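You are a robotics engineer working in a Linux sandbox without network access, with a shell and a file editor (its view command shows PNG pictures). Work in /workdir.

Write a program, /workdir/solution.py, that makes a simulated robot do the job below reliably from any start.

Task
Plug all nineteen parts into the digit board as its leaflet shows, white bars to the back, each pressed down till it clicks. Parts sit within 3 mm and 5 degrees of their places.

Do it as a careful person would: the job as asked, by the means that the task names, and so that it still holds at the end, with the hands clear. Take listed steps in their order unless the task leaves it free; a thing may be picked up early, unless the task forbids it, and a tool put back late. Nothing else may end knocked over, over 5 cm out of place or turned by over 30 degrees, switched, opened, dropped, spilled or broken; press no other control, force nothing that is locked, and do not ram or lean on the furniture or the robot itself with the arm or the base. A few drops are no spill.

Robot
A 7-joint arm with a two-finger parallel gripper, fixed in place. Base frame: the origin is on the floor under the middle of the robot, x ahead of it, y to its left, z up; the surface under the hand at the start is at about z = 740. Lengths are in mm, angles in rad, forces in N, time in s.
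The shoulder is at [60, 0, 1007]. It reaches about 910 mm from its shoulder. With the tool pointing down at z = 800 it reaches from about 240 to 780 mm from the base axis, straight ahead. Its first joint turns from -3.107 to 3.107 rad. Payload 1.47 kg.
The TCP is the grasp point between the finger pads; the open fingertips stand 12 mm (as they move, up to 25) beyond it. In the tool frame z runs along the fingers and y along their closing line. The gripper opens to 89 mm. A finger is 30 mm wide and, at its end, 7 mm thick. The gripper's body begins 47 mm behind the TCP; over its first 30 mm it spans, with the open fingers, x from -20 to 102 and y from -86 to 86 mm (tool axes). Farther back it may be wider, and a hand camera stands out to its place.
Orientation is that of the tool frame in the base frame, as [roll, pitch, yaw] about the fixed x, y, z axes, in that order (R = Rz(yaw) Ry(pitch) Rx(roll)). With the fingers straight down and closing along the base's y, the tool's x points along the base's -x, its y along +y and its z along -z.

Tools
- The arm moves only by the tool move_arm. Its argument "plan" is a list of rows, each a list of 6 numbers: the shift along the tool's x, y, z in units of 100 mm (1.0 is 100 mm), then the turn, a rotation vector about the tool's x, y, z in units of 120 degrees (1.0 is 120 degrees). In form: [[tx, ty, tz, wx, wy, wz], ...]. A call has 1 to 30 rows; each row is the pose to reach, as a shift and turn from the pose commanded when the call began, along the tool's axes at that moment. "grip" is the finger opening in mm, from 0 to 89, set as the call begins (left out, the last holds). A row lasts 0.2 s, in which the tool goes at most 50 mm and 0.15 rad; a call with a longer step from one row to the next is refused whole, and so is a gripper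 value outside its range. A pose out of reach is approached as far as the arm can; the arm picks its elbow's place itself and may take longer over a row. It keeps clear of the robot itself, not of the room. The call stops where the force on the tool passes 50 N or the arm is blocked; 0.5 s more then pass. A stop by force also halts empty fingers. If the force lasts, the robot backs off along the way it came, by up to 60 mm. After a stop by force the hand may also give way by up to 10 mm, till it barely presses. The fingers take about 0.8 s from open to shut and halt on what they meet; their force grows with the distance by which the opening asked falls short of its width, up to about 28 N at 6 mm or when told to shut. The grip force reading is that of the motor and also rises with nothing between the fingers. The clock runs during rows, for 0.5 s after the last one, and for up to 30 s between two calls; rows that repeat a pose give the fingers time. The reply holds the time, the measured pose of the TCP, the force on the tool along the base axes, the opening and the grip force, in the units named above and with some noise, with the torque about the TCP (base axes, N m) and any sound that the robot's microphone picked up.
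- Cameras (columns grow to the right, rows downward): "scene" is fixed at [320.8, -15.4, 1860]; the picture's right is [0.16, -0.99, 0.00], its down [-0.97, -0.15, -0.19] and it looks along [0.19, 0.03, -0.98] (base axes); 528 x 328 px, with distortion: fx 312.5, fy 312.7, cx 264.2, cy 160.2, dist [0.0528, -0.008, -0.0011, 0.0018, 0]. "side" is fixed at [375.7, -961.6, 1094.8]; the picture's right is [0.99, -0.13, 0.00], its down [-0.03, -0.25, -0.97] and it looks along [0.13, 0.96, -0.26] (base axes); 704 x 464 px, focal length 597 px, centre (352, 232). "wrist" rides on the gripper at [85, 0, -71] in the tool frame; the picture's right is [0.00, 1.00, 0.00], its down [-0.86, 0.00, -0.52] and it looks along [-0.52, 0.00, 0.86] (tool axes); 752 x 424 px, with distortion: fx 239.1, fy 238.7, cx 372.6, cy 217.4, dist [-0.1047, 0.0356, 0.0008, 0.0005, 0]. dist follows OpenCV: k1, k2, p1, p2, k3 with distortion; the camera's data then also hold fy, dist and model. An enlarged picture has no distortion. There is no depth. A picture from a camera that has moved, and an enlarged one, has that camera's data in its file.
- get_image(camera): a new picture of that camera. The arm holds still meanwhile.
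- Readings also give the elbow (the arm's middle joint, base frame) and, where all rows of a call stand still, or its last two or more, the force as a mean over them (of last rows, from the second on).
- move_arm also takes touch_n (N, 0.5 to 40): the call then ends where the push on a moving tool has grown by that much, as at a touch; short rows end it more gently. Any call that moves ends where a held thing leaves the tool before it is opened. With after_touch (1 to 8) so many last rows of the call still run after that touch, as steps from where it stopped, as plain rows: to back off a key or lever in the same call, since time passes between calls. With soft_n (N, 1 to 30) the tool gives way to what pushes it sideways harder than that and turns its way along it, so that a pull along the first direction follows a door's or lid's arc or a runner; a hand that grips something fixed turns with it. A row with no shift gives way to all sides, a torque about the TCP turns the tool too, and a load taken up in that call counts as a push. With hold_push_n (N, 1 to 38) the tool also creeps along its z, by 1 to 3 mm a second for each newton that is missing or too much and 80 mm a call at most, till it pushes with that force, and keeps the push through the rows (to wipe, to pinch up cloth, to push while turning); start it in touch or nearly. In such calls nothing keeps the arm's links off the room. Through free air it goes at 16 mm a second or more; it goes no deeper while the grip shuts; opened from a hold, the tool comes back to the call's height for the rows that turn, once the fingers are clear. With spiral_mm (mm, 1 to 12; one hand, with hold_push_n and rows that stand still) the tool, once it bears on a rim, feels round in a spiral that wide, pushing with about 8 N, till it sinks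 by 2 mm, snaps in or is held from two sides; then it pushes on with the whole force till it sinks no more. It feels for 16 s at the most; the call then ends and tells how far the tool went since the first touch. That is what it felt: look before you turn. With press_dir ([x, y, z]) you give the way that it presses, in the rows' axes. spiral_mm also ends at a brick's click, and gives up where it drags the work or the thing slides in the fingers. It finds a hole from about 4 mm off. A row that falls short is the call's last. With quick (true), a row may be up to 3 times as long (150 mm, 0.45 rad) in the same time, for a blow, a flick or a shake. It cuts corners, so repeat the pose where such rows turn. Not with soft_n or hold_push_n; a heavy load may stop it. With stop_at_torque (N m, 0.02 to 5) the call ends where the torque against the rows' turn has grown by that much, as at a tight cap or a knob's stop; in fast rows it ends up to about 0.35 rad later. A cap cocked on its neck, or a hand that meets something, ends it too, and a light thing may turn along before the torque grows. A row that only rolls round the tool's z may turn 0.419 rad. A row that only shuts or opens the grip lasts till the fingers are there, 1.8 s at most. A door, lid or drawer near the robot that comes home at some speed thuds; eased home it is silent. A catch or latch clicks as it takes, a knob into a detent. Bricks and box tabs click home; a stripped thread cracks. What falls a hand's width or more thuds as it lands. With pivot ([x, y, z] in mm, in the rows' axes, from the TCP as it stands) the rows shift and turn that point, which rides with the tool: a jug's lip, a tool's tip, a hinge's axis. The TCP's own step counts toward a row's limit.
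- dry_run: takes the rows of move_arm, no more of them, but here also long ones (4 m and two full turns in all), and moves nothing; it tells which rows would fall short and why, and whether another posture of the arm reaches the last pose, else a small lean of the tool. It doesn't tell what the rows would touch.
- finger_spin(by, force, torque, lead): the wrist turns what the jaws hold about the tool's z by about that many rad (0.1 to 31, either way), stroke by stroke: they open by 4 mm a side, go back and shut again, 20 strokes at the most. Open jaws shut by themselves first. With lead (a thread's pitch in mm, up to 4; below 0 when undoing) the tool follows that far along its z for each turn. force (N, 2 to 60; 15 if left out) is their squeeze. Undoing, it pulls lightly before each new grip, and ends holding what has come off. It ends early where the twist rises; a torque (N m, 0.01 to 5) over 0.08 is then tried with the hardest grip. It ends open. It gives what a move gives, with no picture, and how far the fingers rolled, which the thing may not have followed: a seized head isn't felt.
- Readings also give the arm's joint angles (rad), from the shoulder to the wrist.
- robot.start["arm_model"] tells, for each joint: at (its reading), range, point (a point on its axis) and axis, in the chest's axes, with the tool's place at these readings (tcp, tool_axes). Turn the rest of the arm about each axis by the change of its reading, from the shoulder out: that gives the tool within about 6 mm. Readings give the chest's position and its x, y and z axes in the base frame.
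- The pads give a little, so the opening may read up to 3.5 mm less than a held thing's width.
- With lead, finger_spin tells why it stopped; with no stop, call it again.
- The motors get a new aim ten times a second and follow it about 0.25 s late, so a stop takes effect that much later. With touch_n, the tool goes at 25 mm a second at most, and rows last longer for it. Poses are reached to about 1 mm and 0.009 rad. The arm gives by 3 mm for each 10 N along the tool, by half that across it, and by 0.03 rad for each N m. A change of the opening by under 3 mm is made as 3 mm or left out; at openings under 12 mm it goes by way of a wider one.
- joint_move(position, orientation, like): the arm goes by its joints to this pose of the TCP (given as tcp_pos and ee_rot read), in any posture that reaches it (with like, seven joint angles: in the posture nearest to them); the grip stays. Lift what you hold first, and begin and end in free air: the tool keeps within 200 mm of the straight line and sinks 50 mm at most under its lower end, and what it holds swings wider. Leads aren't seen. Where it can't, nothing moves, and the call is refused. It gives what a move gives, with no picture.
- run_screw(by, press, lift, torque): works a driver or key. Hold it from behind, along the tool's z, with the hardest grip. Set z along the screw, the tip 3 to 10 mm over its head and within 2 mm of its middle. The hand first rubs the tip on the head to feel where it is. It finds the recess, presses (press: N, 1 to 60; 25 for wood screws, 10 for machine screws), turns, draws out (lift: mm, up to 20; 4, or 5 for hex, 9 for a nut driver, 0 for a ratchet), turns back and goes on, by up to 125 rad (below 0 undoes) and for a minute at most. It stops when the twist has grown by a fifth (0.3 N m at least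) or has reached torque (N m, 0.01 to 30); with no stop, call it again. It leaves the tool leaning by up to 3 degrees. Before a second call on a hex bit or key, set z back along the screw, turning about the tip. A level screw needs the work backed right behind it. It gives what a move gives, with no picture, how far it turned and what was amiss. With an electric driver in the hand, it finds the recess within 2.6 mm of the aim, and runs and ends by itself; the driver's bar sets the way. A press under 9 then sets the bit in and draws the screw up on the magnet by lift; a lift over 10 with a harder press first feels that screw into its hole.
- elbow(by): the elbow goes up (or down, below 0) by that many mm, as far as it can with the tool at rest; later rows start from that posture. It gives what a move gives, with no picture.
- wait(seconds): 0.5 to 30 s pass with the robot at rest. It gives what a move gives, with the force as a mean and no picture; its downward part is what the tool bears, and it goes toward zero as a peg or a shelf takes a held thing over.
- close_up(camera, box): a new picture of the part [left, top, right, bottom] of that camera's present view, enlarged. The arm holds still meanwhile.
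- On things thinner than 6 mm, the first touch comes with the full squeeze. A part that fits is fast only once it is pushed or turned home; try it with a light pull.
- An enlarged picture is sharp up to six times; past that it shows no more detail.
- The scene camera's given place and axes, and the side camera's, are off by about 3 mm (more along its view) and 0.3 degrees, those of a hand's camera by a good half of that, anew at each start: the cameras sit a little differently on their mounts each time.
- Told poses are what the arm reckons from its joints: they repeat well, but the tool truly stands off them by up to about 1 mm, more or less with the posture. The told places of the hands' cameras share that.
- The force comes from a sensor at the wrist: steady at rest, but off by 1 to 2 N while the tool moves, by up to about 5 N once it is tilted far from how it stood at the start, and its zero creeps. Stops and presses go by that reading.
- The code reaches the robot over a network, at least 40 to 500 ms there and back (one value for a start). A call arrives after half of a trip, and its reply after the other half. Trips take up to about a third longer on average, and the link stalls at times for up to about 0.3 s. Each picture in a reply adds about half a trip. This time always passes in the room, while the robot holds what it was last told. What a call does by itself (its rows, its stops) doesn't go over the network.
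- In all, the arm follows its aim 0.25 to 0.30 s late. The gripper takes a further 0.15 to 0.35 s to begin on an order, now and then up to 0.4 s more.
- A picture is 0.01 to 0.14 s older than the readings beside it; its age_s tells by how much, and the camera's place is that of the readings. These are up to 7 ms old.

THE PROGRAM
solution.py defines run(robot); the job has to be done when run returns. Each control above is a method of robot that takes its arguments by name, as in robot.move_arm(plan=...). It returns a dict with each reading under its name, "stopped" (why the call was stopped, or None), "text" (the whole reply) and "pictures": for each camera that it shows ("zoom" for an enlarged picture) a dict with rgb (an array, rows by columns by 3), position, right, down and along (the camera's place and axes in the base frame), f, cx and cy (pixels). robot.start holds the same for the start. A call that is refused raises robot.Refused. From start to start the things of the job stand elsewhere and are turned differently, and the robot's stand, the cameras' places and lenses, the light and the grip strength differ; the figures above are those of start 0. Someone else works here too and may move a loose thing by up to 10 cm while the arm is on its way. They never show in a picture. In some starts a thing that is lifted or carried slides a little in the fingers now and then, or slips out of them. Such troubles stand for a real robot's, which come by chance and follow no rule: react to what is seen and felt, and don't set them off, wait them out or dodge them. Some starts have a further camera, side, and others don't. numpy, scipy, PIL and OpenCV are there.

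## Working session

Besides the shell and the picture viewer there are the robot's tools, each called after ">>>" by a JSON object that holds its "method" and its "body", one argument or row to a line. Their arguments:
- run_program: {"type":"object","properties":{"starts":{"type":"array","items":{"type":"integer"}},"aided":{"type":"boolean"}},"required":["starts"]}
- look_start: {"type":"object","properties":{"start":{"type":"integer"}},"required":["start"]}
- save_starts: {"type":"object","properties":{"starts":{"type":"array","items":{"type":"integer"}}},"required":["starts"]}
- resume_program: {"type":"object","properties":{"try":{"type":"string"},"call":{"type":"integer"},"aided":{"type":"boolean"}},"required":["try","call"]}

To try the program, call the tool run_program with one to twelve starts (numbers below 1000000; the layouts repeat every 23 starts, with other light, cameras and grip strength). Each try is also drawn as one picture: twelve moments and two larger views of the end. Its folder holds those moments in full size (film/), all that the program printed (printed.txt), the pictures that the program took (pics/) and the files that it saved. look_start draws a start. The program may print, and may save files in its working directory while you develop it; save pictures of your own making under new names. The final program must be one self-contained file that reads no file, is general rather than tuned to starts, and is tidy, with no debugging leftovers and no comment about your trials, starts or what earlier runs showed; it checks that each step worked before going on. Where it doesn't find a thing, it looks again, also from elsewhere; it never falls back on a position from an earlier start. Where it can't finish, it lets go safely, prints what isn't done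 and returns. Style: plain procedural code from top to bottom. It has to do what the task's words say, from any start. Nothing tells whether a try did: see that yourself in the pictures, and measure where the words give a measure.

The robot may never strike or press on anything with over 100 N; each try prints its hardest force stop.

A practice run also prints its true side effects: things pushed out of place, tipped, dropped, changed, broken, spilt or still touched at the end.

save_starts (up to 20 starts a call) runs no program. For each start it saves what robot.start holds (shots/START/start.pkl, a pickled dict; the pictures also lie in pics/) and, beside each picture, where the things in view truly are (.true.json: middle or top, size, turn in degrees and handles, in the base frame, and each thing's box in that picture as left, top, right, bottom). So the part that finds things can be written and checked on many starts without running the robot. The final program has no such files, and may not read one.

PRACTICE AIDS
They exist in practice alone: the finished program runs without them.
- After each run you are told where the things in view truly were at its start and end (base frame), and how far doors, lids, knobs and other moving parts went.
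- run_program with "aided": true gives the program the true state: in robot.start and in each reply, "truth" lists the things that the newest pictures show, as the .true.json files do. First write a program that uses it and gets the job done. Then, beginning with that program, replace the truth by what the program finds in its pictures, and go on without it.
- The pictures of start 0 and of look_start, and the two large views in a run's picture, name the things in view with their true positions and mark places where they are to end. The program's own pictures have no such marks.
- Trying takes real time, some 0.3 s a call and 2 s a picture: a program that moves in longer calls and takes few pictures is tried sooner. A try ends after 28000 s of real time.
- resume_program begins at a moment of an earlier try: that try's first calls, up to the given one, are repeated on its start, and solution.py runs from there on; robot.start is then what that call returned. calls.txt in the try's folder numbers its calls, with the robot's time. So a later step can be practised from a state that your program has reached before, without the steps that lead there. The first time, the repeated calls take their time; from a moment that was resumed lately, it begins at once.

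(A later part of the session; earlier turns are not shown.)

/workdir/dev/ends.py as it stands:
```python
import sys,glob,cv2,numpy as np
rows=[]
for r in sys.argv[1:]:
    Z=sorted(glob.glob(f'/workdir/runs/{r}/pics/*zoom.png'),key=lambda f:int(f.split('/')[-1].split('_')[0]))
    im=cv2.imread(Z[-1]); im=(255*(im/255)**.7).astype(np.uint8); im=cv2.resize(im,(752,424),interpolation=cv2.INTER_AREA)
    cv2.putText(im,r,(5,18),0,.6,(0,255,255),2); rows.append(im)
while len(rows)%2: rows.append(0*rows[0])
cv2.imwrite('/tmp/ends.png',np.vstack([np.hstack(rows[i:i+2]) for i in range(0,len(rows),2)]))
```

View /tmp/ends.png

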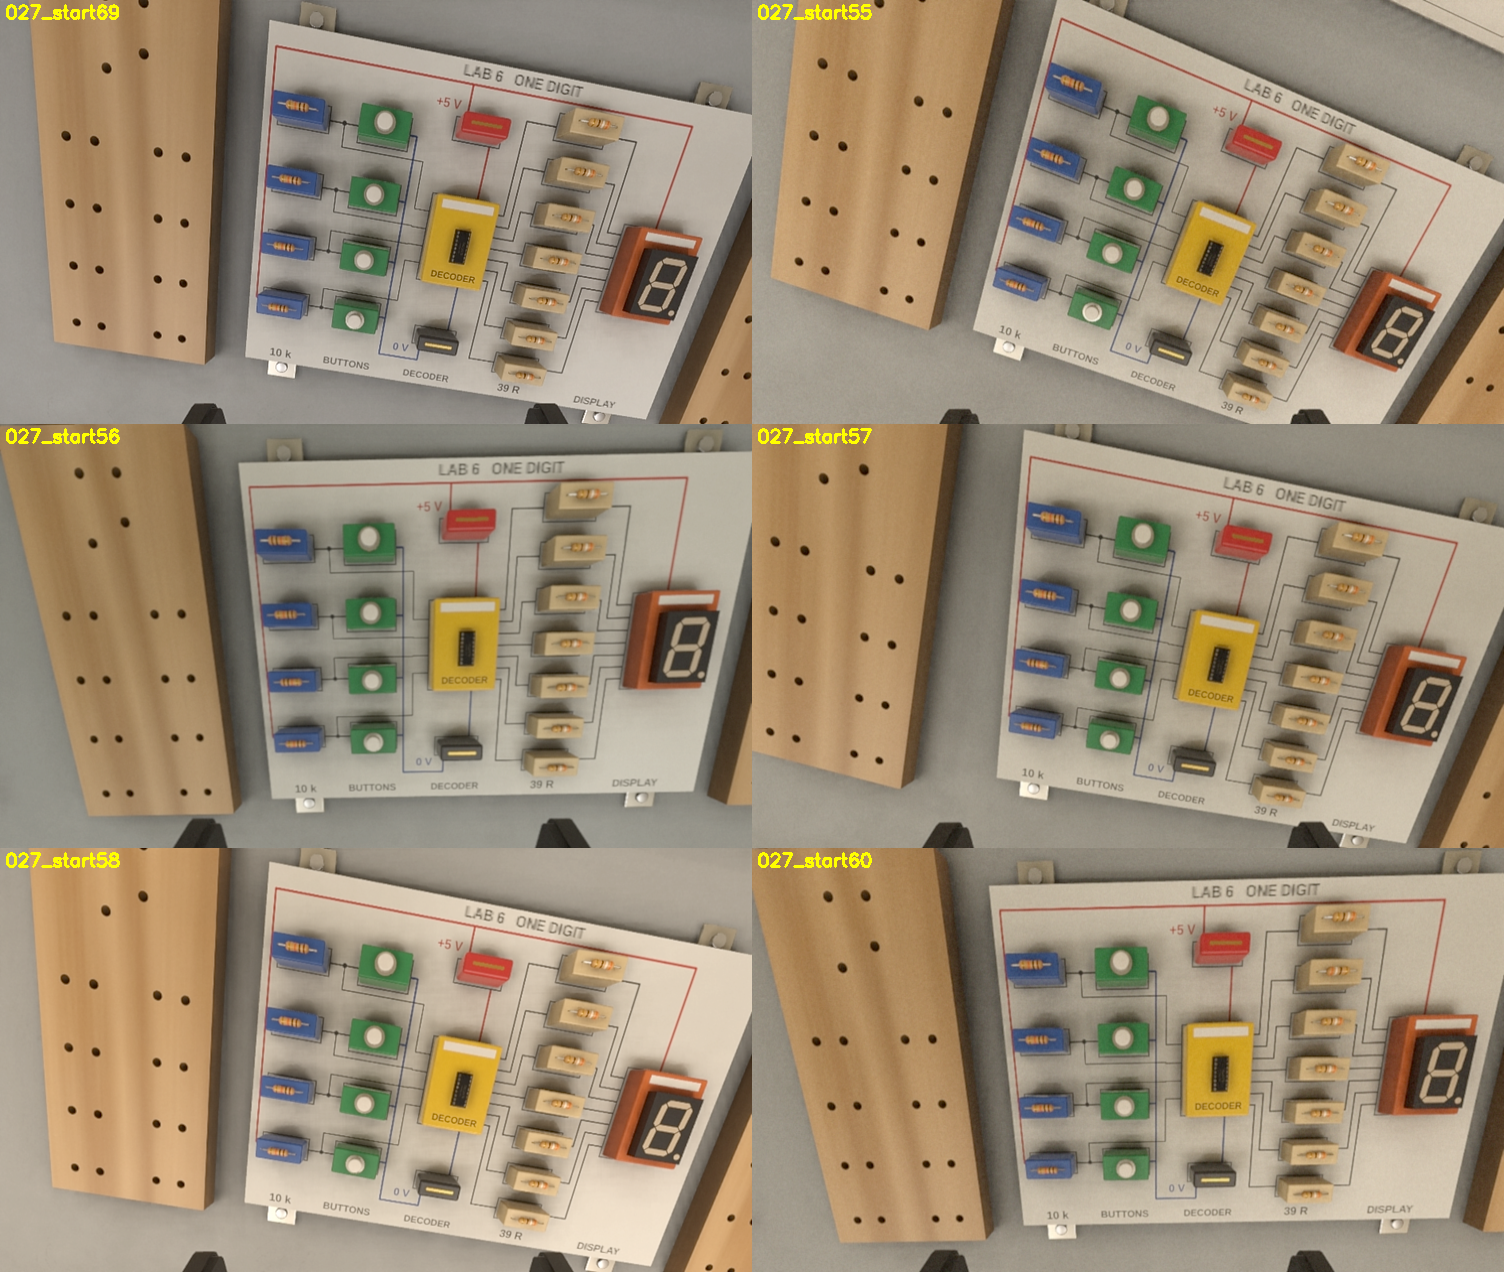

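```bash
cd /workdir && for s in 69 55 56 57 58 60; do echo "$s clicks $(grep -c '^   press.*True' runs/027_start$s/printed.txt) silent $(grep -c '^   press.*False' runs/027_start$s/printed.txt)"; done; sed -n 60,64p runs/027_start60/calls.txt | cut -c1-250; ls runs/027_start60 | grep -v pkl; df -h /workdir | tail -1; cp solution.py dev/solution_028.py
```

```text
69 clicks 19 silent 0
55 clicks 19 silent 0
56 clicks 19 silent 1
57 clicks 19 silent 0
58 clicks 19 silent 0
60 clicks 19 silent 0
60 107.6 s move_arm
61 109.8 s move_arm
62 109.9 s close_up
63 111.3 s move_arm
64 113.0 s move_arm
calls.txt
film
film.png
pics
printed.txt
solution.py
/dev/vda        252G  4.7G   77G   6% /
```

>>> {"method": "run_program", "body": {
  "starts": [61,63,64,65,66,67],
  "aided": false
}}

```text
start 61: the program ran to its end; ended at 1516 s after 884 calls; force stops 0; side effects: none; picture: runs/028_start61/film.png
truly, at the start (base frame, mm): decoder block middle [374.0, 82.0, 760.0], turned 8.0 degrees; display block middle [730.0, -382.0, 761.0], turned 39.0 degrees; beige resistor block middle [382.0, -27.0, 747.0], turned -40.0 degrees; beige resistor block middle [405.0, -126.0, 747.0], turned -89.0 degrees; beige resistor block middle [390.0, -409.0, 747.0], turned 72.0 degrees; beige resistor block middle [505.0, -435.0, 747.0], turned 124.0 degrees; beige resistor block middle [400.0, -335.0, 747.0], turned -133.0 degrees; beige resistor block middle [821.0, -297.0, 747.0], turned 10.0 degrees; beige resistor block middle [304.0, -153.0, 747.0], turned -139.0 degrees; green button block middle [773.0, 211.0, 749.0], turned -21.0 degrees; blue resistor block middle [764.0, 296.0, 747.0], turned 102.0 degrees; green button block middle [307.0,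 117.0, 749.0], turned 113.0 degrees; blue resistor block middle [626.0, 300.0, 747.0], turned 100.0 degrees; green button block middle [532.0, 307.0, 749.0], turned 178.0 degrees; blue resistor block middle [413.0, 174.0, 747.0], turned 100.0 degrees; green button block middle [523.0, -222.0, 762.0], turned 94.0 degrees
truly, at the end (base frame, mm): decoder block middle [590.0, -18.0, 771.0], turned -90.0 degrees; display block middle [590.0, -158.0, 771.0], turned -90.0 degrees; beige resistor block middle [674.0, -86.0, 769.0], turned 89.0 degrees; beige resistor block middle [534.0, -86.0, 769.0], turned 89.0 degrees; beige resistor block middle [618.0, -86.0, 769.0], turned 90.0 degrees; beige resistor block middle [646.0, -86.0, 769.0], turned 91.0 degrees; beige resistor block middle [590.0, -86.0, 769.0], turned 90.0 degrees; beige resistor block middle [506.0, -86.0, 769.0], turned 90.0 degrees; beige resistor block middle [562.0, -86.0, 769.0], turned 90.0 degrees; green button block middle [527.0, 44.0, 770.0], turned 89.0 degrees; blue resistor block middle [569.0, 98.0, 769.0], turned 90.0 degrees; green button block middle [611.0, 44.0, 770.0], turned 90.0 degrees; blue resistor block middle [527.0, 98.0, 769.0], turned 91.0 degrees; green button block middle [569.0, 44.0, 770.0], turned 90.0 degrees; blue resistor block middle [611.0, 98.0, 769.0], turned 90.0 degrees; green button block middle [653.0, 44.0, 770.0], turned -90.0 degrees
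Trying again with the beige part: the part isn't where it was.
Trying again with the green part: the part slipped.
Trying again with the green part: the part didn't click home.
Trying again with the green part: the part didn't click home.

start 63: the program ran to its end; ended at 1340 s after 800 calls; force stops 0; side effects: none; picture: runs/028_start63/film.png
truly, at the start (base frame, mm): decoder block middle [680.0, 267.0, 766.0], turned -90.0 degrees; display block middle [745.0, -311.0, 764.0], turned 66.0 degrees; beige resistor block middle [739.0, 192.0, 747.0], turned -19.0 degrees; beige resistor block middle [412.0, -290.0, 747.0], turned 119.0 degrees; beige resistor block middle [432.0, -127.0, 747.0], turned 28.0 degrees; beige resistor block middle [737.0, -33.0, 747.0], turned -66.0 degrees; beige resistor block middle [369.0, -200.0, 747.0], turned 36.0 degrees; beige resistor block middle [802.0, -245.0, 747.0], turned -86.0 degrees; beige resistor block middle [726.0, 48.0, 747.0], turned 41.0 degrees; green button block middle [423.0, 86.0, 749.0], turned -83.0 degrees; blue resistor block middle [344.0, 213.0, 747.0], turned 156.0 degrees; green button block middle [419.0, 151.0, 749.0], turned 86.0 degrees; blue resistor block middle [573.0, 350.0, 747.0], turned 80.0 degrees; green button block middle [525.0, 372.0, 749.0], turned 163.0 degrees; blue resistor block middle [743.0, 354.0, 747.0], turned -72.0 degrees; green button block middle [542.0, -361.0, 749.0], turned 129.0 degrees
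truly, at the end (base frame, mm): decoder block middle [590.0, 32.0, 771.0], turned -90.0 degrees; display block middle [590.0, -108.0, 771.0], turned -90.0 degrees; beige resistor block middle [674.0, -36.0, 769.0], turned 90.0 degrees; beige resistor block middle [562.0, -36.0, 769.0], turned 90.0 degrees; beige resistor block middle [646.0, -36.0, 769.0], turned 90.0 degrees; beige resistor block middle [534.0, -36.0, 769.0], turned 90.0 degrees; beige resistor block middle [590.0, -36.0, 769.0], turned 91.0 degrees; beige resistor block middle [618.0, -36.0, 769.0], turned 90.0 degrees; beige resistor block middle [506.0, -36.0, 769.0], turned 90.0 degrees; green button block middle [569.0, 94.0, 770.0], turned 90.0 degrees; blue resistor block middle [653.0, 148.0, 769.0], turned 90.0 degrees; green button block middle [611.0, 94.0, 770.0], turned 90.0 degrees; blue resistor block middle [527.0, 148.0, 769.0], turned 90.0 degrees; green button block middle [527.0, 94.0, 770.0], turned 90.0 degrees; blue resistor block middle [569.0, 148.0, 769.0], turned 90.0 degrees; green button block middle [653.0, 94.0, 770.0], turned 91.0 degrees

start 64: the program ran to its end; ended at 1362 s after 843 calls; force stops 0; side effects: none; picture: runs/028_start64/film.png
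truly, at the start (base frame, mm): decoder block middle [415.0, 304.0, 760.0], turned 0.0 degrees; display block middle [735.0, 45.0, 760.0], turned -92.0 degrees; beige resistor block middle [741.0, 184.0, 747.0], turned -104.0 degrees; beige resistor block middle [535.0, -262.0, 747.0], turned 110.0 degrees; beige resistor block middle [708.0, -296.0, 747.0], turned -145.0 degrees; beige resistor block middle [806.0, -166.0, 747.0], turned 130.0 degrees; beige resistor block middle [428.0, 60.0, 747.0], turned -72.0 degrees; beige resistor block middle [407.0, -194.0, 747.0], turned 46.0 degrees; beige resistor block middle [326.0, 41.0, 747.0], turned -60.0 degrees; green button block middle [527.0, 455.0, 749.0], turned 54.0 degrees; blue resistor block middle [541.0, 293.0, 761.0], turned 83.0 degrees; green button block middle [406.0, 433.0, 749.0], turned -11.0 degrees; blue resistor block middle [760.0, 359.0, 747.0], turned 16.0 degrees; green button block middle [659.0, 466.0, 749.0], turned -153.0 degrees; blue resistor block middle [596.0, 487.0, 747.0], turned 6.0 degrees; green button block middle [440.0, -20.0, 751.0], turned 160.0 degrees
truly, at the end (base frame, mm): decoder block middle [590.0, 132.0, 771.0], turned -90.0 degrees; display block middle [590.0, -8.0, 771.0], turned -89.0 degrees; beige resistor block middle [674.0, 64.0, 769.0], turned 90.0 degrees; beige resistor block middle [590.0, 64.0, 769.0], turned 90.0 degrees; beige resistor block middle [562.0, 64.0, 769.0], turned 90.0 degrees; beige resistor block middle [618.0, 64.0, 769.0], turned 90.0 degrees; beige resistor block middle [506.0, 64.0, 769.0], turned 90.0 degrees; beige resistor block middle [646.0, 64.0, 769.0], turned 91.0 degrees; beige resistor block middle [534.0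, 64.0, 769.0], turned 91.0 degrees; green button block middle [569.0, 194.0, 770.0], turned 91.0 degrees; blue resistor block middle [653.0, 248.0, 769.0], turned -90.0 degrees; green button block middle [611.0, 194.0, 770.0], turned 91.0 degrees; blue resistor block middle [527.0, 248.0, 769.0], turned 90.0 degrees; green button block middle [527.0, 194.0, 770.0], turned 89.0 degrees; blue resistor block middle [569.0, 248.0, 769.0], turned 89.0 degrees; green button block middle [653.0, 194.0, 770.0], turned 90.0 degrees
Trying again with the decoder part: something is in the way on the board.
Trying again with the green part: the part isn't where it was.

start 65: the program ran to its end; ended at 1763 s after 955 calls; force stops 0; side effects: none; picture: runs/028_start65/film.png
truly, at the start (base frame, mm): decoder block middle [390.0, 111.0, 760.0], turned -175.0 degrees; display block middle [727.0, -351.0, 760.0], turned 143.0 degrees; beige resistor block middle [754.0, 306.0, 747.0], turned 104.0 degrees; beige resistor block middle [491.0, -340.0, 747.0], turned 96.0 degrees; beige resistor block middle [425.0, -68.0, 747.0], turned -90.0 degrees; beige resistor block middle [394.0, -280.0, 747.0], turned 23.0 degrees; beige resistor block middle [344.0, -130.0, 747.0], turned -147.0 degrees; beige resistor block middle [733.0, -9.0, 747.0], turned 59.0 degrees; beige resistor block middle [786.0, -253.0, 747.0], turned -105.0 degrees; green button block middle [610.0, 375.0, 749.0], turned -158.0 degrees; blue resistor block middle [402.0, -9.0, 747.0], turned 68.0 degrees; green button block middle [792.0, 336.0, 749.0], turned 104.0 degrees; blue resistor block middle [652.0, 203.0, 747.0], turned 73.0 degrees; green button block middle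 [741.0, 193.0, 749.0], turned -27.0 degrees; blue resistor block middle [499.0, 368.0, 747.0], turned 109.0 degrees; green button block middle [557.0, -172.0, 757.0], turned -152.0 degrees
truly, at the end (base frame, mm): decoder block middle [590.0, 32.0, 771.0], turned -90.0 degrees; display block middle [590.0, -108.0, 771.0], turned -90.0 degrees; beige resistor block middle [590.0, -36.0, 769.0], turned 90.0 degrees; beige resistor block middle [618.0, -36.0, 769.0], turned 90.0 degrees; beige resistor block middle [534.0, -36.0, 769.0], turned 90.0 degrees; beige resistor block middle [674.0, -36.0, 769.0], turned 90.0 degrees; beige resistor block middle [562.0, -36.0, 769.0], turned 90.0 degrees; beige resistor block middle [506.0, -36.0, 769.0], turned 89.0 degrees; beige resistor block middle [646.0, -36.0, 769.0], turned 89.0 degrees; green button block middle [653.0, 94.0, 770.0], turned 90.0 degrees; blue resistor block middle [569.0, 148.0, 769.0], turned 90.0 degrees; green button block middle [527.0, 94.0, 770.0], turned -90.0 degrees; blue resistor block middle [527.0, 148.0, 769.0], turned 90.0 degrees; green button block middle [611.0, 94.0, 770.0], turned 90.0 degrees; blue resistor block middle [653.0, 148.0, 769.0], turned 90.0 degrees; green button block middle [569.0, 94.0, 770.0], turned 91.0 degrees
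Trying again with the decoder part: the part slipped.
Trying again with the green part: the part slipped.
Trying again with the green part: the part slipped.

start 66: the program ran to its end; ended at 1349 s after 766 calls; force stops 0; side effects: none; picture: runs/028_start66/film.png
truly, at the start (base frame, mm): decoder block middle [680.0, 267.0, 766.0], turned -90.0 degrees; display block middle [816.0, -244.0, 760.0], turned -88.0 degrees; beige resistor block middle [395.0, 236.0, 747.0], turned 92.0 degrees; beige resistor block middle [768.0, -352.0, 747.0], turned -150.0 degrees; beige resistor block middle [328.0, -250.0, 747.0], turned -137.0 degrees; beige resistor block middle [319.0, -34.0, 747.0], turned 127.0 degrees; beige resistor block middle [342.0, -120.0, 747.0], turned 114.0 degrees; beige resistor block middle [426.0, -165.0, 747.0], turned -117.0 degrees; beige resistor block middle [639.0, -372.0, 747.0], turned 142.0 degrees; green button block middle [790.0, 308.0, 749.0], turned -151.0 degrees; blue resistor block middle [427.0, 384.0, 747.0], turned 63.0 degrees; green button block middle [346.0, 68.0, 749.0], turned -145.0 degrees; blue resistor block middle [744.0, 78.0, 747.0], turned 3.0 degrees; green button block middle [286.0, 165.0, 749.0], turned 148.0 degrees; blue resistor block middle [645.0, 376.0, 747.0], turned 81.0 degrees; green button block middle [435.0, -362.0, 749.0], turned 120.0 degrees
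truly, at the end (base frame, mm): decoder block middle [590.0, 32.0, 771.0], turned -90.0 degrees; display block middle [590.0, -108.0, 771.0], turned -90.0 degrees; beige resistor block middle [674.0, -36.0, 769.0], turned 90.0 degrees; beige resistor block middle [646.0, -36.0, 769.0], turned 89.0 degrees; beige resistor block middle [562.0, -36.0, 769.0], turned 90.0 degrees; beige resistor block middle [534.0, -36.0, 769.0], turned 90.0 degrees; beige resistor block middle [618.0, -36.0, 769.0], turned 90.0 degrees; beige resistor block middle [506.0, -36.0, 769.0], turned 90.0 degrees; beige resistor block middle [590.0, -36.0, 769.0], turned 90.0 degrees; green button block middle [527.0, 94.0, 770.0], turned 90.0 degrees; blue resistor block middle [653.0, 148.0, 769.0], turned 90.0 degrees; green button block middle [653.0, 94.0, 770.0], turned 90.0 degrees; blue resistor block middle [611.0, 148.0, 769.0], turned 90.0 degrees; green button block middle [611.0, 94.0, 770.0], turned 90.0 degrees; blue resistor block middle [569.0, 148.0, 769.0], turned 90.0 degrees; green button block middle [569.0, 94.0, 770.0], turned 90.0 degrees

start 67: the program ran to its end; ended at 1530 s after 790 calls; force stops 0; side effects: none; picture: runs/028_start67/film.png
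truly, at the start (base frame, mm): decoder block middle [372.0, 233.0, 760.0], turned 177.0 degrees; display block middle [683.0, -178.0, 766.0], turned -90.0 degrees; beige resistor block middle [501.0, 476.0, 747.0], turned -68.0 degrees; beige resistor block middle [343.0, -43.0, 747.0], turned 139.0 degrees; beige resistor block middle [565.0, -254.0, 747.0], turned 36.0 degrees; beige resistor block middle [533.0, -72.0, 751.0], turned -180.0 degrees; beige resistor block middle [779.0, -180.0, 747.0], turned 125.0 degrees; beige resistor block middle [743.0, -85.0, 747.0], turned -172.0 degrees; beige resistor block middle [648.0, -298.0, 747.0], turned -64.0 degrees; green button block middle [301.0, 405.0, 749.0], turned -122.0 degrees; blue resistor block middle [379.0, 331.0, 747.0], turned 126.0 degrees; green button block middle [348.0, 140.0, 749.0], turned -87.0 degrees; blue resistor block middle [399.0, 57.0, 747.0], turned -85.0 degrees; green button block middle [736.0, 182.0, 749.0], turned -91.0 degrees; blue resistor block middle [633.0, 458.0, 747.0], turned -154.0 degrees; green button block middle [371.0, -201.0, 749.0], turned -158.0 degrees
truly, at the end (base frame, mm): decoder block middle [590.0, 132.0, 771.0], turned -90.0 degrees; display block middle [590.0, -8.0, 771.0], turned -89.0 degrees; beige resistor block middle [534.0, 64.0, 769.0], turned 90.0 degrees; beige resistor block middle [562.0, 64.0, 769.0], turned 90.0 degrees; beige resistor block middle [590.0, 64.0, 769.0], turned 90.0 degrees; beige resistor block middle [618.0, 64.0, 769.0], turned 90.0 degrees; beige resistor block middle [506.0, 64.0, 769.0], turned 90.0 degrees; beige resistor block middle [674.0, 64.0, 769.0], turned 90.0 degrees; beige resistor block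 middle [646.0, 64.0, 769.0], turned 90.0 degrees; green button block middle [653.0, 194.0, 770.0], turned 89.0 degrees; blue resistor block middle [569.0, 248.0, 769.0], turned 90.0 degrees; green button block middle [527.0, 194.0, 770.0], turned 90.0 degrees; blue resistor block middle [527.0, 248.0, 769.0], turned 88.0 degrees; green button block middle [569.0, 194.0, 770.0], turned 90.0 degrees; blue resistor block middle [611.0, 248.0, 769.0], turned 90.0 degrees; green button block middle [611.0, 194.0, 770.0], turned 90.0 degrees
Trying again with the beige part: the part isn't where it was.
```

```bash
cd /workdir; python3 dev/ends.py 028_start61 028_start63 028_start64 028_start65 028_start66 028_start67; cmp solution.py dev/solution_028.py; awk '{printf "%s:%s:%s ", $1,$2,substr($4,1,5)} END{print ""}' runs/028_start61/calls.txt | tr ' ' '\n' | sed -n '470,660p' | tr '\n' ' '; ls runs/028_start61/pics | tr '\n' ' ' | cut -c1-3500
```

```text
470:800.3:move_ 471:801.7:move_ 472:803.6:move_ 473:805.5:joint 474:808.0:joint 475:808.8:move_ 476:808.9:close 477:810.8:move_ 478:811.8:move_ 479:813.4:move_ 480:816.7:joint 481:816.8:close 482:819.4:joint 483:819.5:close 484:821.4:joint 485:821.5:close 486:823.1:joint 487:823.2:close 488:825.0:joint 489:825.0:close 490:827.5:joint 491:827.6:close 492:829.2:joint 493:829.3:close 494:830.6:joint 495:832.2:wait 496:832.3:close 497:833.8:joint 498:835.4:wait 499:835.5:close 500:837.8:joint 501:839.4:wait 502:839.5:close 503:842.4:joint 504:842.4:close 505:844.6:joint 506:844.7:close 507:846.9:joint 508:847.0:close 509:848.6:joint 510:848.7:close 511:872.7:joint 512:872.8:close 513:874.6:joint 514:874.7:close 515:885.8:move_ 516:887.8:joint 517:888.6:move_ 518:888.7:close 519:891.0:move_ 520:892.3:move_ 521:893.7:move_ 522:896.6:joint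 523:898.7:joint 524:899.6:move_ 525:899.6:close 526:901.5:move_ 527:903.6:move_ 528:903.6:close 529:905.0:move_ 530:906.6:move_ 531:907.5:move_ 532:908.9:move_ 533:910.8:joint 534:912.8:joint 535:913.6:move_ 536:916.0:move_ 537:918.2:move_ 538:920.0:move_ 539:921.6:wait 540:923.2:move_ 541:925.0:joint 542:925.0:close 543:927.0:joint 544:927.1:close 545:929.9:move_ 546:931.6:joint 547:932.6:move_ 548:932.7:close 549:935.1:move_ 550:936.3:move_ 551:938.1:move_ 552:940.6:joint 553:943.7:joint 554:944.5:move_ 555:944.6:close 556:946.6:move_ 557:948.1:move_ 558:950.4:move_ 559:955.0:move_ 560:955.1:close 561:956.5:move_ 562:958.1:move_ 563:958.9:move_ 564:960.4:move_ 565:962.6:joint 566:964.5:joint 567:965.3:move_ 568:968.0:move_ 569:970.2:move_ 570:973.0:move_ 571:974.2:move_ 572:975.2:move_ 573:976.8:move_ 574:978.5:joint 575:978.6:close 576:980.6:joint 577:980.6:close 578:982.9:move_ 579:984.4:joint 580:985.2:move_ 581:987.8:move_ 582:990.9:move_ 583:994.3:move_ 584:995.4:move_ 585:996.4:move_ 586:998.1:move_ 587:999.6:joint 588:999.6:close 589:1001.7:joint 590:1001.7:close 591:1004.3:move_ 592:1005.8:joint 593:1006.7:move_ 594:1009.4:move_ 595:1012.5:move_ 596:1014.7:move_ 597:1016.4:move_ 598:1017.9:wait 599:1020.2:move_ 600:1022.7:joint 601:1022.8:close 602:1025.4:joint 603:1025.5:close 604:1028.4:move_ 605:1029.6:joint 606:1030.6:move_ 607:1030.7:close 608:1033.1:move_ 609:1035.0:move_ 610:1037.1:move_ 611:1039.6:joint 612:1044.1:move_ 613:1045.0:move_ 614:1045.0:close 615:1046.8:move_ 616:1048.5:move_ 617:1050.8:move_ 618:1054.8:move_ 619:1054.9:close 620:1056.3:move_ 621:1058.0:move_ 622:1058.8:move_ 623:1060.0:move_ 624:1062.1:joint 625:1064.0:joint 626:1064.8:move_ 627:1067.2:move_ 628:1069.5:move_ 629:1071.1:move_ 630:1072.7:wait 631:1074.3:move_ 632:1075.6:joint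 633:1075.7:close 634:1077.6:joint 635:1077.6:close 636:1080.8:move_ 637:1083.8:joint 638:1084.8:move_ 639:1084.8:close 640:1087.2:move_ 641:1088.5:move_ 642:1090.5:move_ 643:1092.2:joint 644:1093.7:joint 645:1094.5:move_ 646:1094.6:close 647:1096.3:move_ 648:1098.2:move_ 649:1098.2:close 650:1099.6:move_ 651:1101.4:move_ 652:1102.2:move_ 653:1103.5:move_ 654:1104.3:move_ 655:1106.3:joint 656:1107.1:move_ 657:1109.6:move_ 658:1111.8:move_ 659:1113.4:move_ 660:1115.0:wait 000_scene.json 000_scene.png 000_side.json 000_side.png 000_wrist.json 000_wrist.png 002_zoom.json 002_zoom.png 005_zoom.json 005_zoom.png 007_zoom.json 007_zoom.png 010_zoom.json 010_zoom.png 012_zoom.json 012_zoom.png 014_zoom.json 014_zoom.png 017_zoom.json 017_zoom.png 019_zoom.json 019_zoom.png 021_zoom.json 021_zoom.png 024_zoom.json 024_zoom.png 026_zoom.json 026_zoom.png 028_zoom.json 028_zoom.png 031_zoom.json 031_zoom.png 034_zoom.json 034_zoom.png 036_zoom.json 036_zoom.png 039_zoom.json 039_zoom.png 041_zoom.json 041_zoom.png 045_zoom.json 045_zoom.png 047_zoom.json 047_zoom.png 049_zoom.json 049_zoom.png 052_zoom.json 052_zoom.png 054_zoom.json 054_zoom.png 058_zoom.json 058_zoom.png 061_zoom.json 061_zoom.png 067_zoom.json 067_zoom.png 076_zoom.json 076_zoom.png 082_zoom.json 082_zoom.png 099_zoom.json 099_zoom.png 102_zoom.json 102_zoom.png 106_zoom.json 106_zoom.png 113_zoom.json 113_zoom.png 117_zoom.json 117_zoom.png 133_zoom.json 133_zoom.png 135_zoom.json 135_zoom.png 140_zoom.json 140_zoom.png 153_zoom.json 153_zoom.png 156_zoom.json 156_zoom.png 160_zoom.json 160_zoom.png 168_zoom.json 168_zoom.png 171_zoom.json 171_zoom.png 187_zoom.json 187_zoom.png 189_zoom.json 189_zoom.png 194_zoom.json 194_zoom.png 199_zoom.json 199_zoom.png 201_zoom.json 201_zoom.png 204_zoom.json 204_zoom.png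 206_zoom.json 206_zoom.png 210_zoom.json 210_zoom.png 218_zoom.json 218_zoom.png 221_zoom.json 221_zoom.png 236_zoom.json 236_zoom.png 238_zoom.json 238_zoom.png 243_zoom.json 243_zoom.png 256_zoom.json 256_zoom.png 258_zoom.json 258_zoom.png 260_zoom.json 260_zoom.png 262_zoom.json 262_zoom.png 266_zoom.json 266_zoom.png 274_zoom.json 274_zoom.png 277_zoom.json 277_zoom.png 292_zoom.json 292_zoom.png 294_zoom.json 294_zoom.png 298_zoom.json 298_zoom.png 307_zoom.json 307_zoom.png 310_zoom.json 310_zoom.png 325_zoom.json 325_zoom.png 327_zoom.json 327_zoom.png 331_zoom.json 331_zoom.png 344_zoom.json 344_zoom.png 346_zoom.json 346_zoom.png 350_zoom.json 350_zoom.png 359_zoom.json 359_zoom.png 362_zoom.json 362_zoom.png 377_zoom.json 377_zoom.png 379_zoom.json 379_zoom.png 383_zoom.json 383_zoom.png 390_zoom.json 390_zoom.png 393_zoom.json 393_zoom.png 408_zoom.json 408_zoom.png 410_zoom.json 410_zoom.png 412_zoom.json 412_zoom.png 414_zoom.json 414_zoom.png 420_zoom.json 420_zoom.png 432_zoom.json 432_zoom.png 434_zoom.json 434_zoom.png 438_zoom.json 438_zoom.png 447_zoom.json 447_zoom.png 450_zoom.json 450_zoom.png 464_zoom.json 464_zoom.png 467_zoom.json 467_zoom.png 471_zoom.json 471_zoom.png 477_zoom.json 477_zoom.png 480_zoom.json 480_zoom.png 494_zoom.json 494_zoom.png 496_zoom.json 496_zoom.png 500_zoom.json 500_zoom.png 513_zoom.json 513_zoom.png 515_zoom.json 515_zoom.png 519_zoom.json 519_zoom.png 526_zoom.json 526_zoom.png 531_zoom.json 531_zoom.png 533_zoom.json 533_zoom.png 535_zoom.json 535_zoom.png 537_zoom.json 537_zoom.png 540_zoom.json 540_zoom.png 542_zoom.json 542_zoom.png 544_zoom.json 544_zoom.png 547_zoom.json 547_zoom.png 550_zoom.json 550_zoom.png 553_zoom.json 553_zoom.png 555_zoom.json 555_zoom.png 557_zoom.json 557_zoom.png 559_zoom.json 559_zoom.png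 561_zoom.json 561_zoom.png 564_zoom.json 564_zoom.png 566_zoom.json 566_zoom.png 570_zoom.json 570_zoom.png 577_zoom.json 577_zoom.png 580_zoom.json 580_zoom.png 595_zoom.json 595_zoom.png 597_zoom.json 597_zoom.png 601_zoom.json 601_zoom.png 608_zoom.json 608_zoom.png 613_zoom.json 613_zoom.png 629_zoom.json 629_zoom.png 631_zoom.json 631_zoom.png 642_zoom.json
```

View /tmp/ends.png

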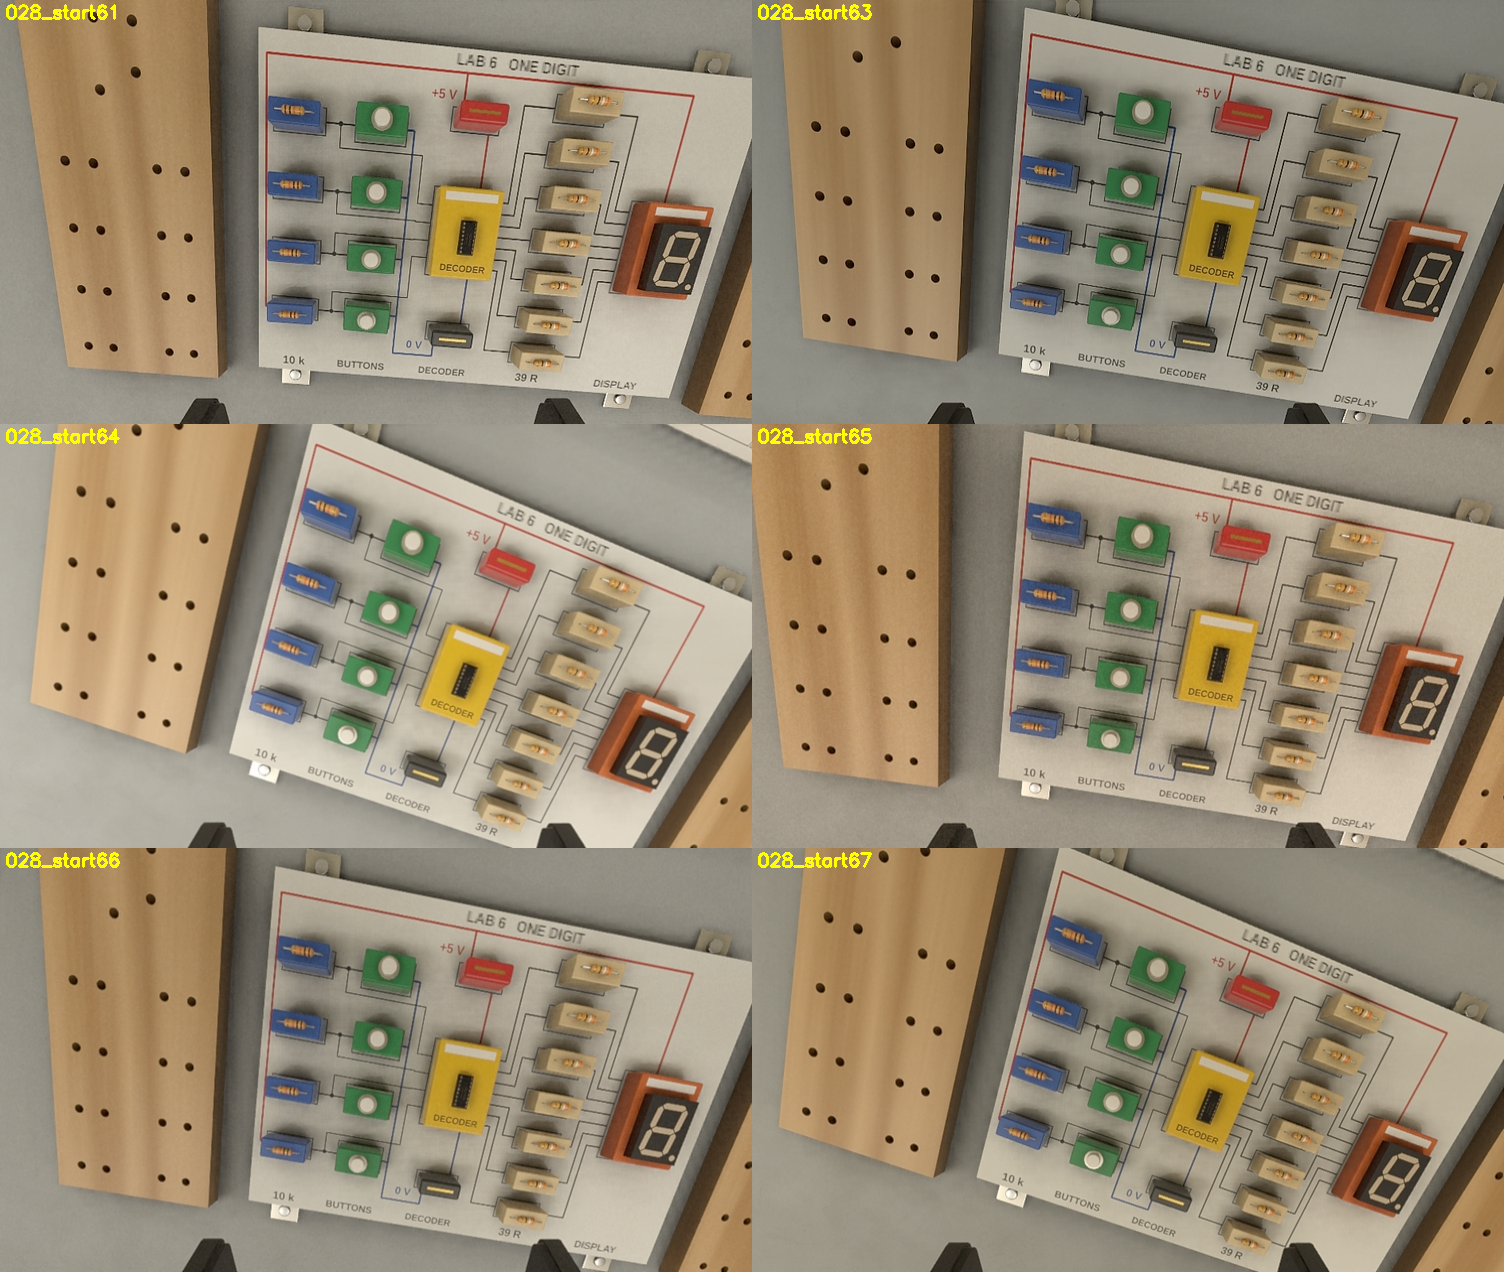

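```bash
cd /workdir && cat > dev/atcalls.py <<'EOF'
import sys,glob,cv2,numpy as np
r=sys.argv[1]; lo,hi=map(int,sys.argv[2:4])
C=[int(l.split()[0]) for l in open(f'/workdir/runs/{r}/calls.txt') if 'close_up' in l]
Z=sorted(glob.glob(f'/workdir/runs/{r}/pics/*zoom.png'),key=lambda f:int(f.split('/')[-1].split('_')[0]))
print(len(C),len(Z)); rows=[]
for c,z in zip(C,Z):
    if lo<=c<=hi:
        im=cv2.imread(z); im=(255*(im/255)**.7).astype(np.uint8); im=cv2.resize(im,(500,282),interpolation=cv2.INTER_AREA)
        cv2.putText(im,str(c),(5,18),0,.6,(0,255,255),2); rows.append(im)
while len(rows)%3: rows.append(0*rows[0])
cv2.imwrite(sys.argv[4],np.vstack([np.hstack(rows[i:i+3]) for i in range(0,len(rows),3)]))
EOF
python3 dev/atcalls.py 028_start61 540 603 /tmp/a.png; sed -n 55,150p runs/028_start64/calls.txt | awk '{printf "%s:%s:%s ", $1,$2,substr($4,1,5)}'
```

```text
175 175
55:101.2:joint 56:102.0:move_ 57:102.0:close 58:103.8:move_ 59:106.0:move_ 60:106.0:close 61:107.3:move_ 62:108.9:move_ 63:109.7:move_ 64:111.0:move_ 65:111.8:move_ 66:113.0:joint 67:113.8:move_ 68:116.1:move_ 69:118.3:move_ 70:119.9:move_ 71:121.4:wait 72:123.0:move_ 73:125.5:joint 74:125.5:close 75:127.9:joint 76:127.9:close 77:131.7:joint 78:131.7:close 79:135.2:move_ 80:136.6:joint 81:137.4:move_ 82:137.5:close 83:139.8:move_ 84:141.1:move_ 85:143.1:move_ 86:145.2:joint 87:146.0:move_ 88:146.0:close 89:147.8:move_ 90:148.8:move_ 91:151.2:joint 92:152.3:move_ 93:153.4:move_ 94:154.6:move_ 95:156.2:move_ 96:157.5:move_ 97:161.3:move_ 98:161.4:close 99:162.8:joint 100:164.4:wait 101:164.4:close 102:166.0:joint 103:166.1:close 104:168.5:joint 105:168.6:close 106:170.9:joint 107:170.9:close 108:172.5:joint 109:172.6:close 110:174.1:joint 111:174.1:close 112:175.5:joint 113:177.0:wait 114:177.1:close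 115:179.3:joint 116:179.3:close 117:181.1:joint 118:181.1:close 119:183.2:joint 120:183.2:close 121:184.5:joint 122:184.6:close 123:185.9:joint 124:185.9:close 125:187.5:joint 126:187.6:close 127:214.5:joint 128:214.6:close 129:217.0:joint 130:217.1:close 131:219.9:move_ 132:221.7:joint 133:222.7:move_ 134:222.7:close 135:224.9:move_ 136:226.1:move_ 137:228.8:move_ 138:230.2:joint 139:231.8:wait 140:232.6:move_ 141:232.6:close 142:234.5:move_ 143:236.6:move_ 144:236.7:close 145:238.0:move_ 146:239.6:move_ 147:240.3:move_ 148:241.5:move_ 149:242.3:move_ 150:243.8:joint 
```

View /tmp/a.png

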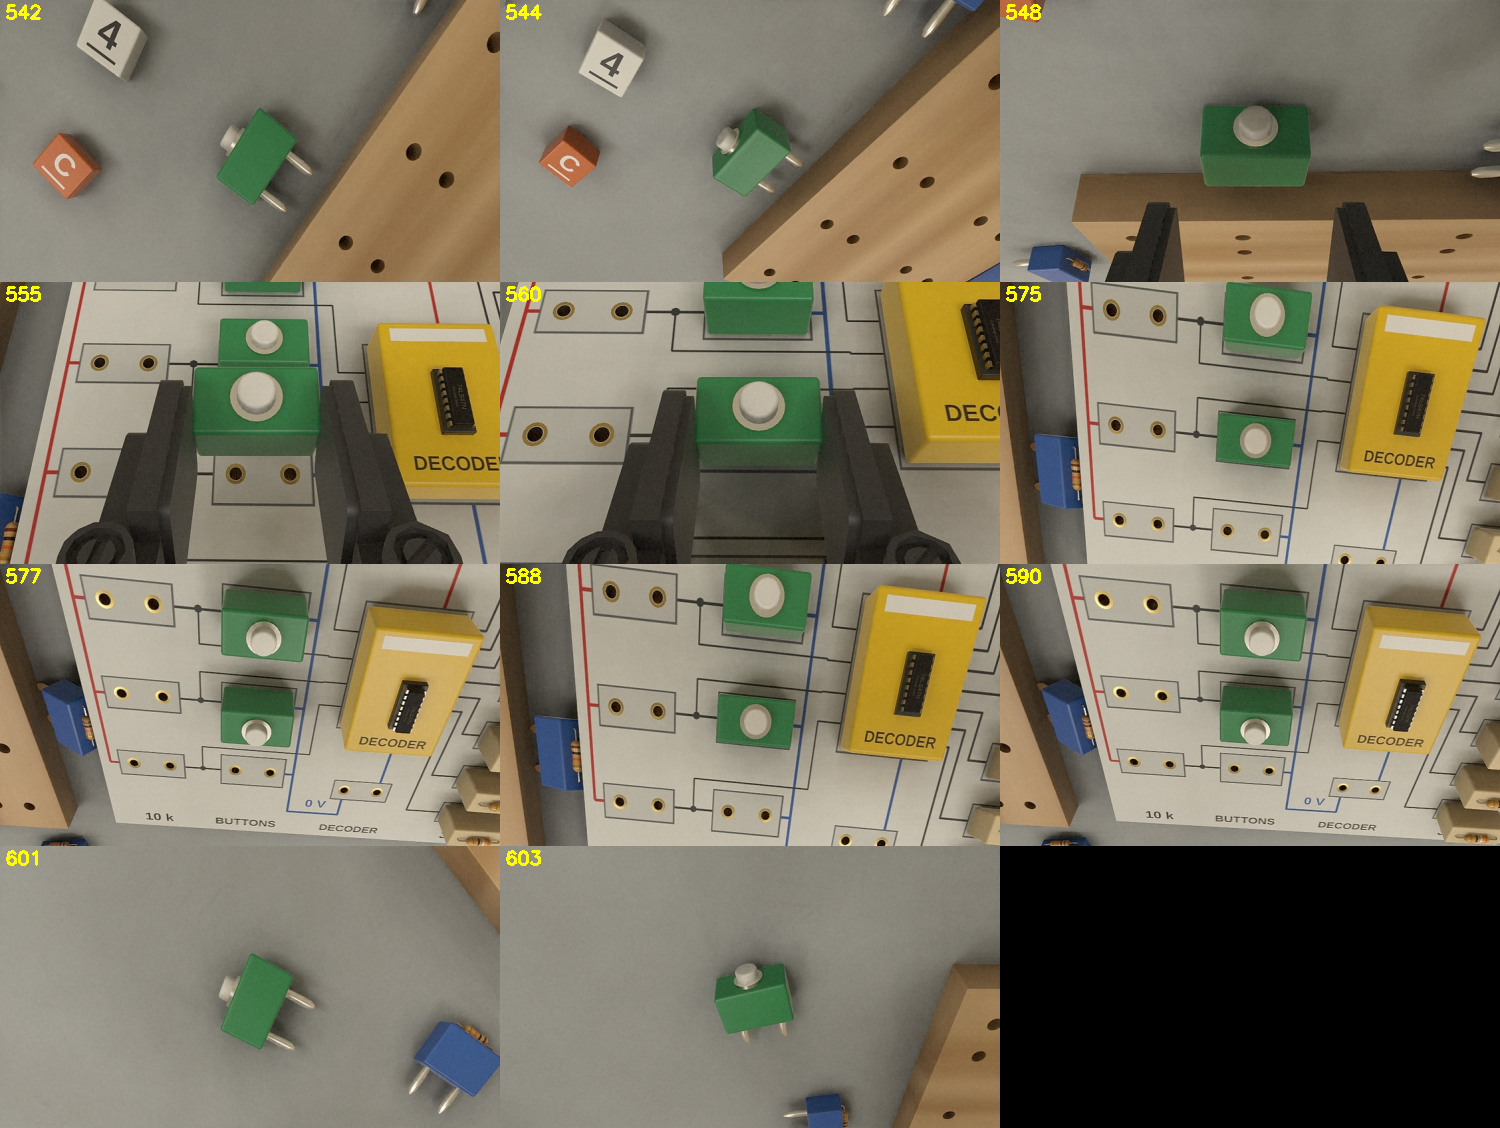

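```bash
cd /workdir && cat > solution.py <<'EOF'
def show(tag, r):
    print(tag, r["tcp_pos"], r["ee_rot"], r["ft_force"], r["ft_torque"], r["width"], r["stopped"], [l for l in r["text"].split("\n") if "heard" in l])
def run(robot):
    show("touch", robot.start)
    for f in (25, 34, 34):
        show(f, robot.move_arm(plan=[[0.0] * 6] * 8, hold_push_n=f, press_dir=[0, 0, 1], soft_n=3))
    robot.get_image(camera="wrist")
    robot.close_up(camera="wrist", box=[276, 100, 476, 213])
    show("plain 34", robot.move_arm(plan=[[0.0] * 6] * 8, hold_push_n=34, press_dir=[0, 0, 1]))
    show("up", robot.move_arm(plan=[[0, 0, -0.1 * k, 0, 0, 0] for k in range(1, 6)]))
EOF
ls runs | tail -3
```

```text
028_start65
028_start66
028_start67
```

>>> {"method": "resume_program", "body": {
  "try": "028_start61",
  "call": 568
}}

```text
start 61: the program ran to its end; ended at 986 s after 7 calls; force stops 0; side effects: none; picture: runs/029_start61/film.png
truly, at the start (base frame, mm): decoder block middle [374.0, 82.0, 760.0], turned 8.0 degrees; display block middle [730.0, -382.0, 761.0], turned 39.0 degrees; beige resistor block middle [382.0, -27.0, 747.0], turned -40.0 degrees; beige resistor block middle [405.0, -126.0, 747.0], turned -89.0 degrees; beige resistor block middle [390.0, -409.0, 747.0], turned 72.0 degrees; beige resistor block middle [505.0, -435.0, 747.0], turned 124.0 degrees; beige resistor block middle [400.0, -335.0, 747.0], turned -133.0 degrees; beige resistor block middle [821.0, -297.0, 747.0], turned 10.0 degrees; beige resistor block middle [304.0, -153.0, 747.0], turned -139.0 degrees; green button block middle [773.0, 211.0, 749.0], turned -21.0 degrees; blue resistor block middle [764.0, 296.0, 747.0], turned 102.0 degrees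; green button block middle [307.0, 117.0, 749.0], turned 113.0 degrees; blue resistor block middle [626.0, 300.0, 747.0], turned 100.0 degrees; green button block middle [532.0, 307.0, 749.0], turned 178.0 degrees; blue resistor block middle [413.0, 174.0, 747.0], turned 100.0 degrees; green button block middle [523.0, -222.0, 762.0], turned 94.0 degrees
truly, at the end (base frame, mm): decoder block middle [590.0, -18.0, 771.0], turned -90.0 degrees; display block middle [590.0, -158.0, 771.0], turned -90.0 degrees; beige resistor block middle [674.0, -86.0, 769.0], turned 89.0 degrees; beige resistor block middle [534.0, -86.0, 769.0], turned 90.0 degrees; beige resistor block middle [618.0, -86.0, 769.0], turned 90.0 degrees; beige resistor block middle [646.0, -86.0, 769.0], turned 91.0 degrees; beige resistor block middle [590.0, -86.0, 769.0], turned 89.0 degrees; beige resistor block middle [506.0, -86.0, 769.0], turned 91.0 degrees; beige resistor block middle [562.0, -86.0, 769.0], turned 90.0 degrees; green button block middle [375.0, 258.0, 749.0], turned -165.0 degrees; blue resistor block middle [764.0, 296.0, 747.0], turned 102.0 degrees; green button block middle [615.0, 37.0, 773.0], turned 36.0 degrees; blue resistor block middle [626.0, 300.0, 747.0], turned 100.0 degrees; green button block middle [569.0, 44.0, 770.0], turned 90.0 degrees; blue resistor block middle [413.0, 174.0, 747.0], turned 100.0 degrees; green button block middle [653.0, 44.0, 770.0], turned -90.0 degrees
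touch [569.2, 45.3, 810.2] [3.142, -0.002, -0.002] [-0.5, 0.8, 1.3] [-0.12, -0.04, -0.02] 20.0 stopped in row 10: the force on the tool changed by as much as was asked; the commanded pose now lies on the row's line, as far along as the tool got []
25 [569.6, 45.8, 809.1] [3.142, 0.0, -0.002] [-4.1, 0.7, 23.7] [-0.15, 0.04, 0.0] 20.4 None ['heard: snap']
34 [569.4, 45.7, 809.1] [-3.14, -0.003, -0.002] [-3.2, 0.8, 33.3] [-0.15, 0.04, -0.02] 17.2 None []
34 [569.3, 45.7, 809.1] [-3.14, -0.005, -0.002] [-1.7, 0.1, 35.6] [-0.14, 0.08, 0.02] 17.2 None []
plain 34 [569.3, 45.7, 809.1] [-3.14, -0.005, -0.002] [-1.0, 0.3, 33.5] [-0.15, 0.01, -0.01] 17.2 None []
up [561.0, 44.4, 836.2] [3.14, 0.028, -0.002] [-0.5, 0.2, 0.3] [-0.06, -0.08, -0.01] 20.0 None []
```

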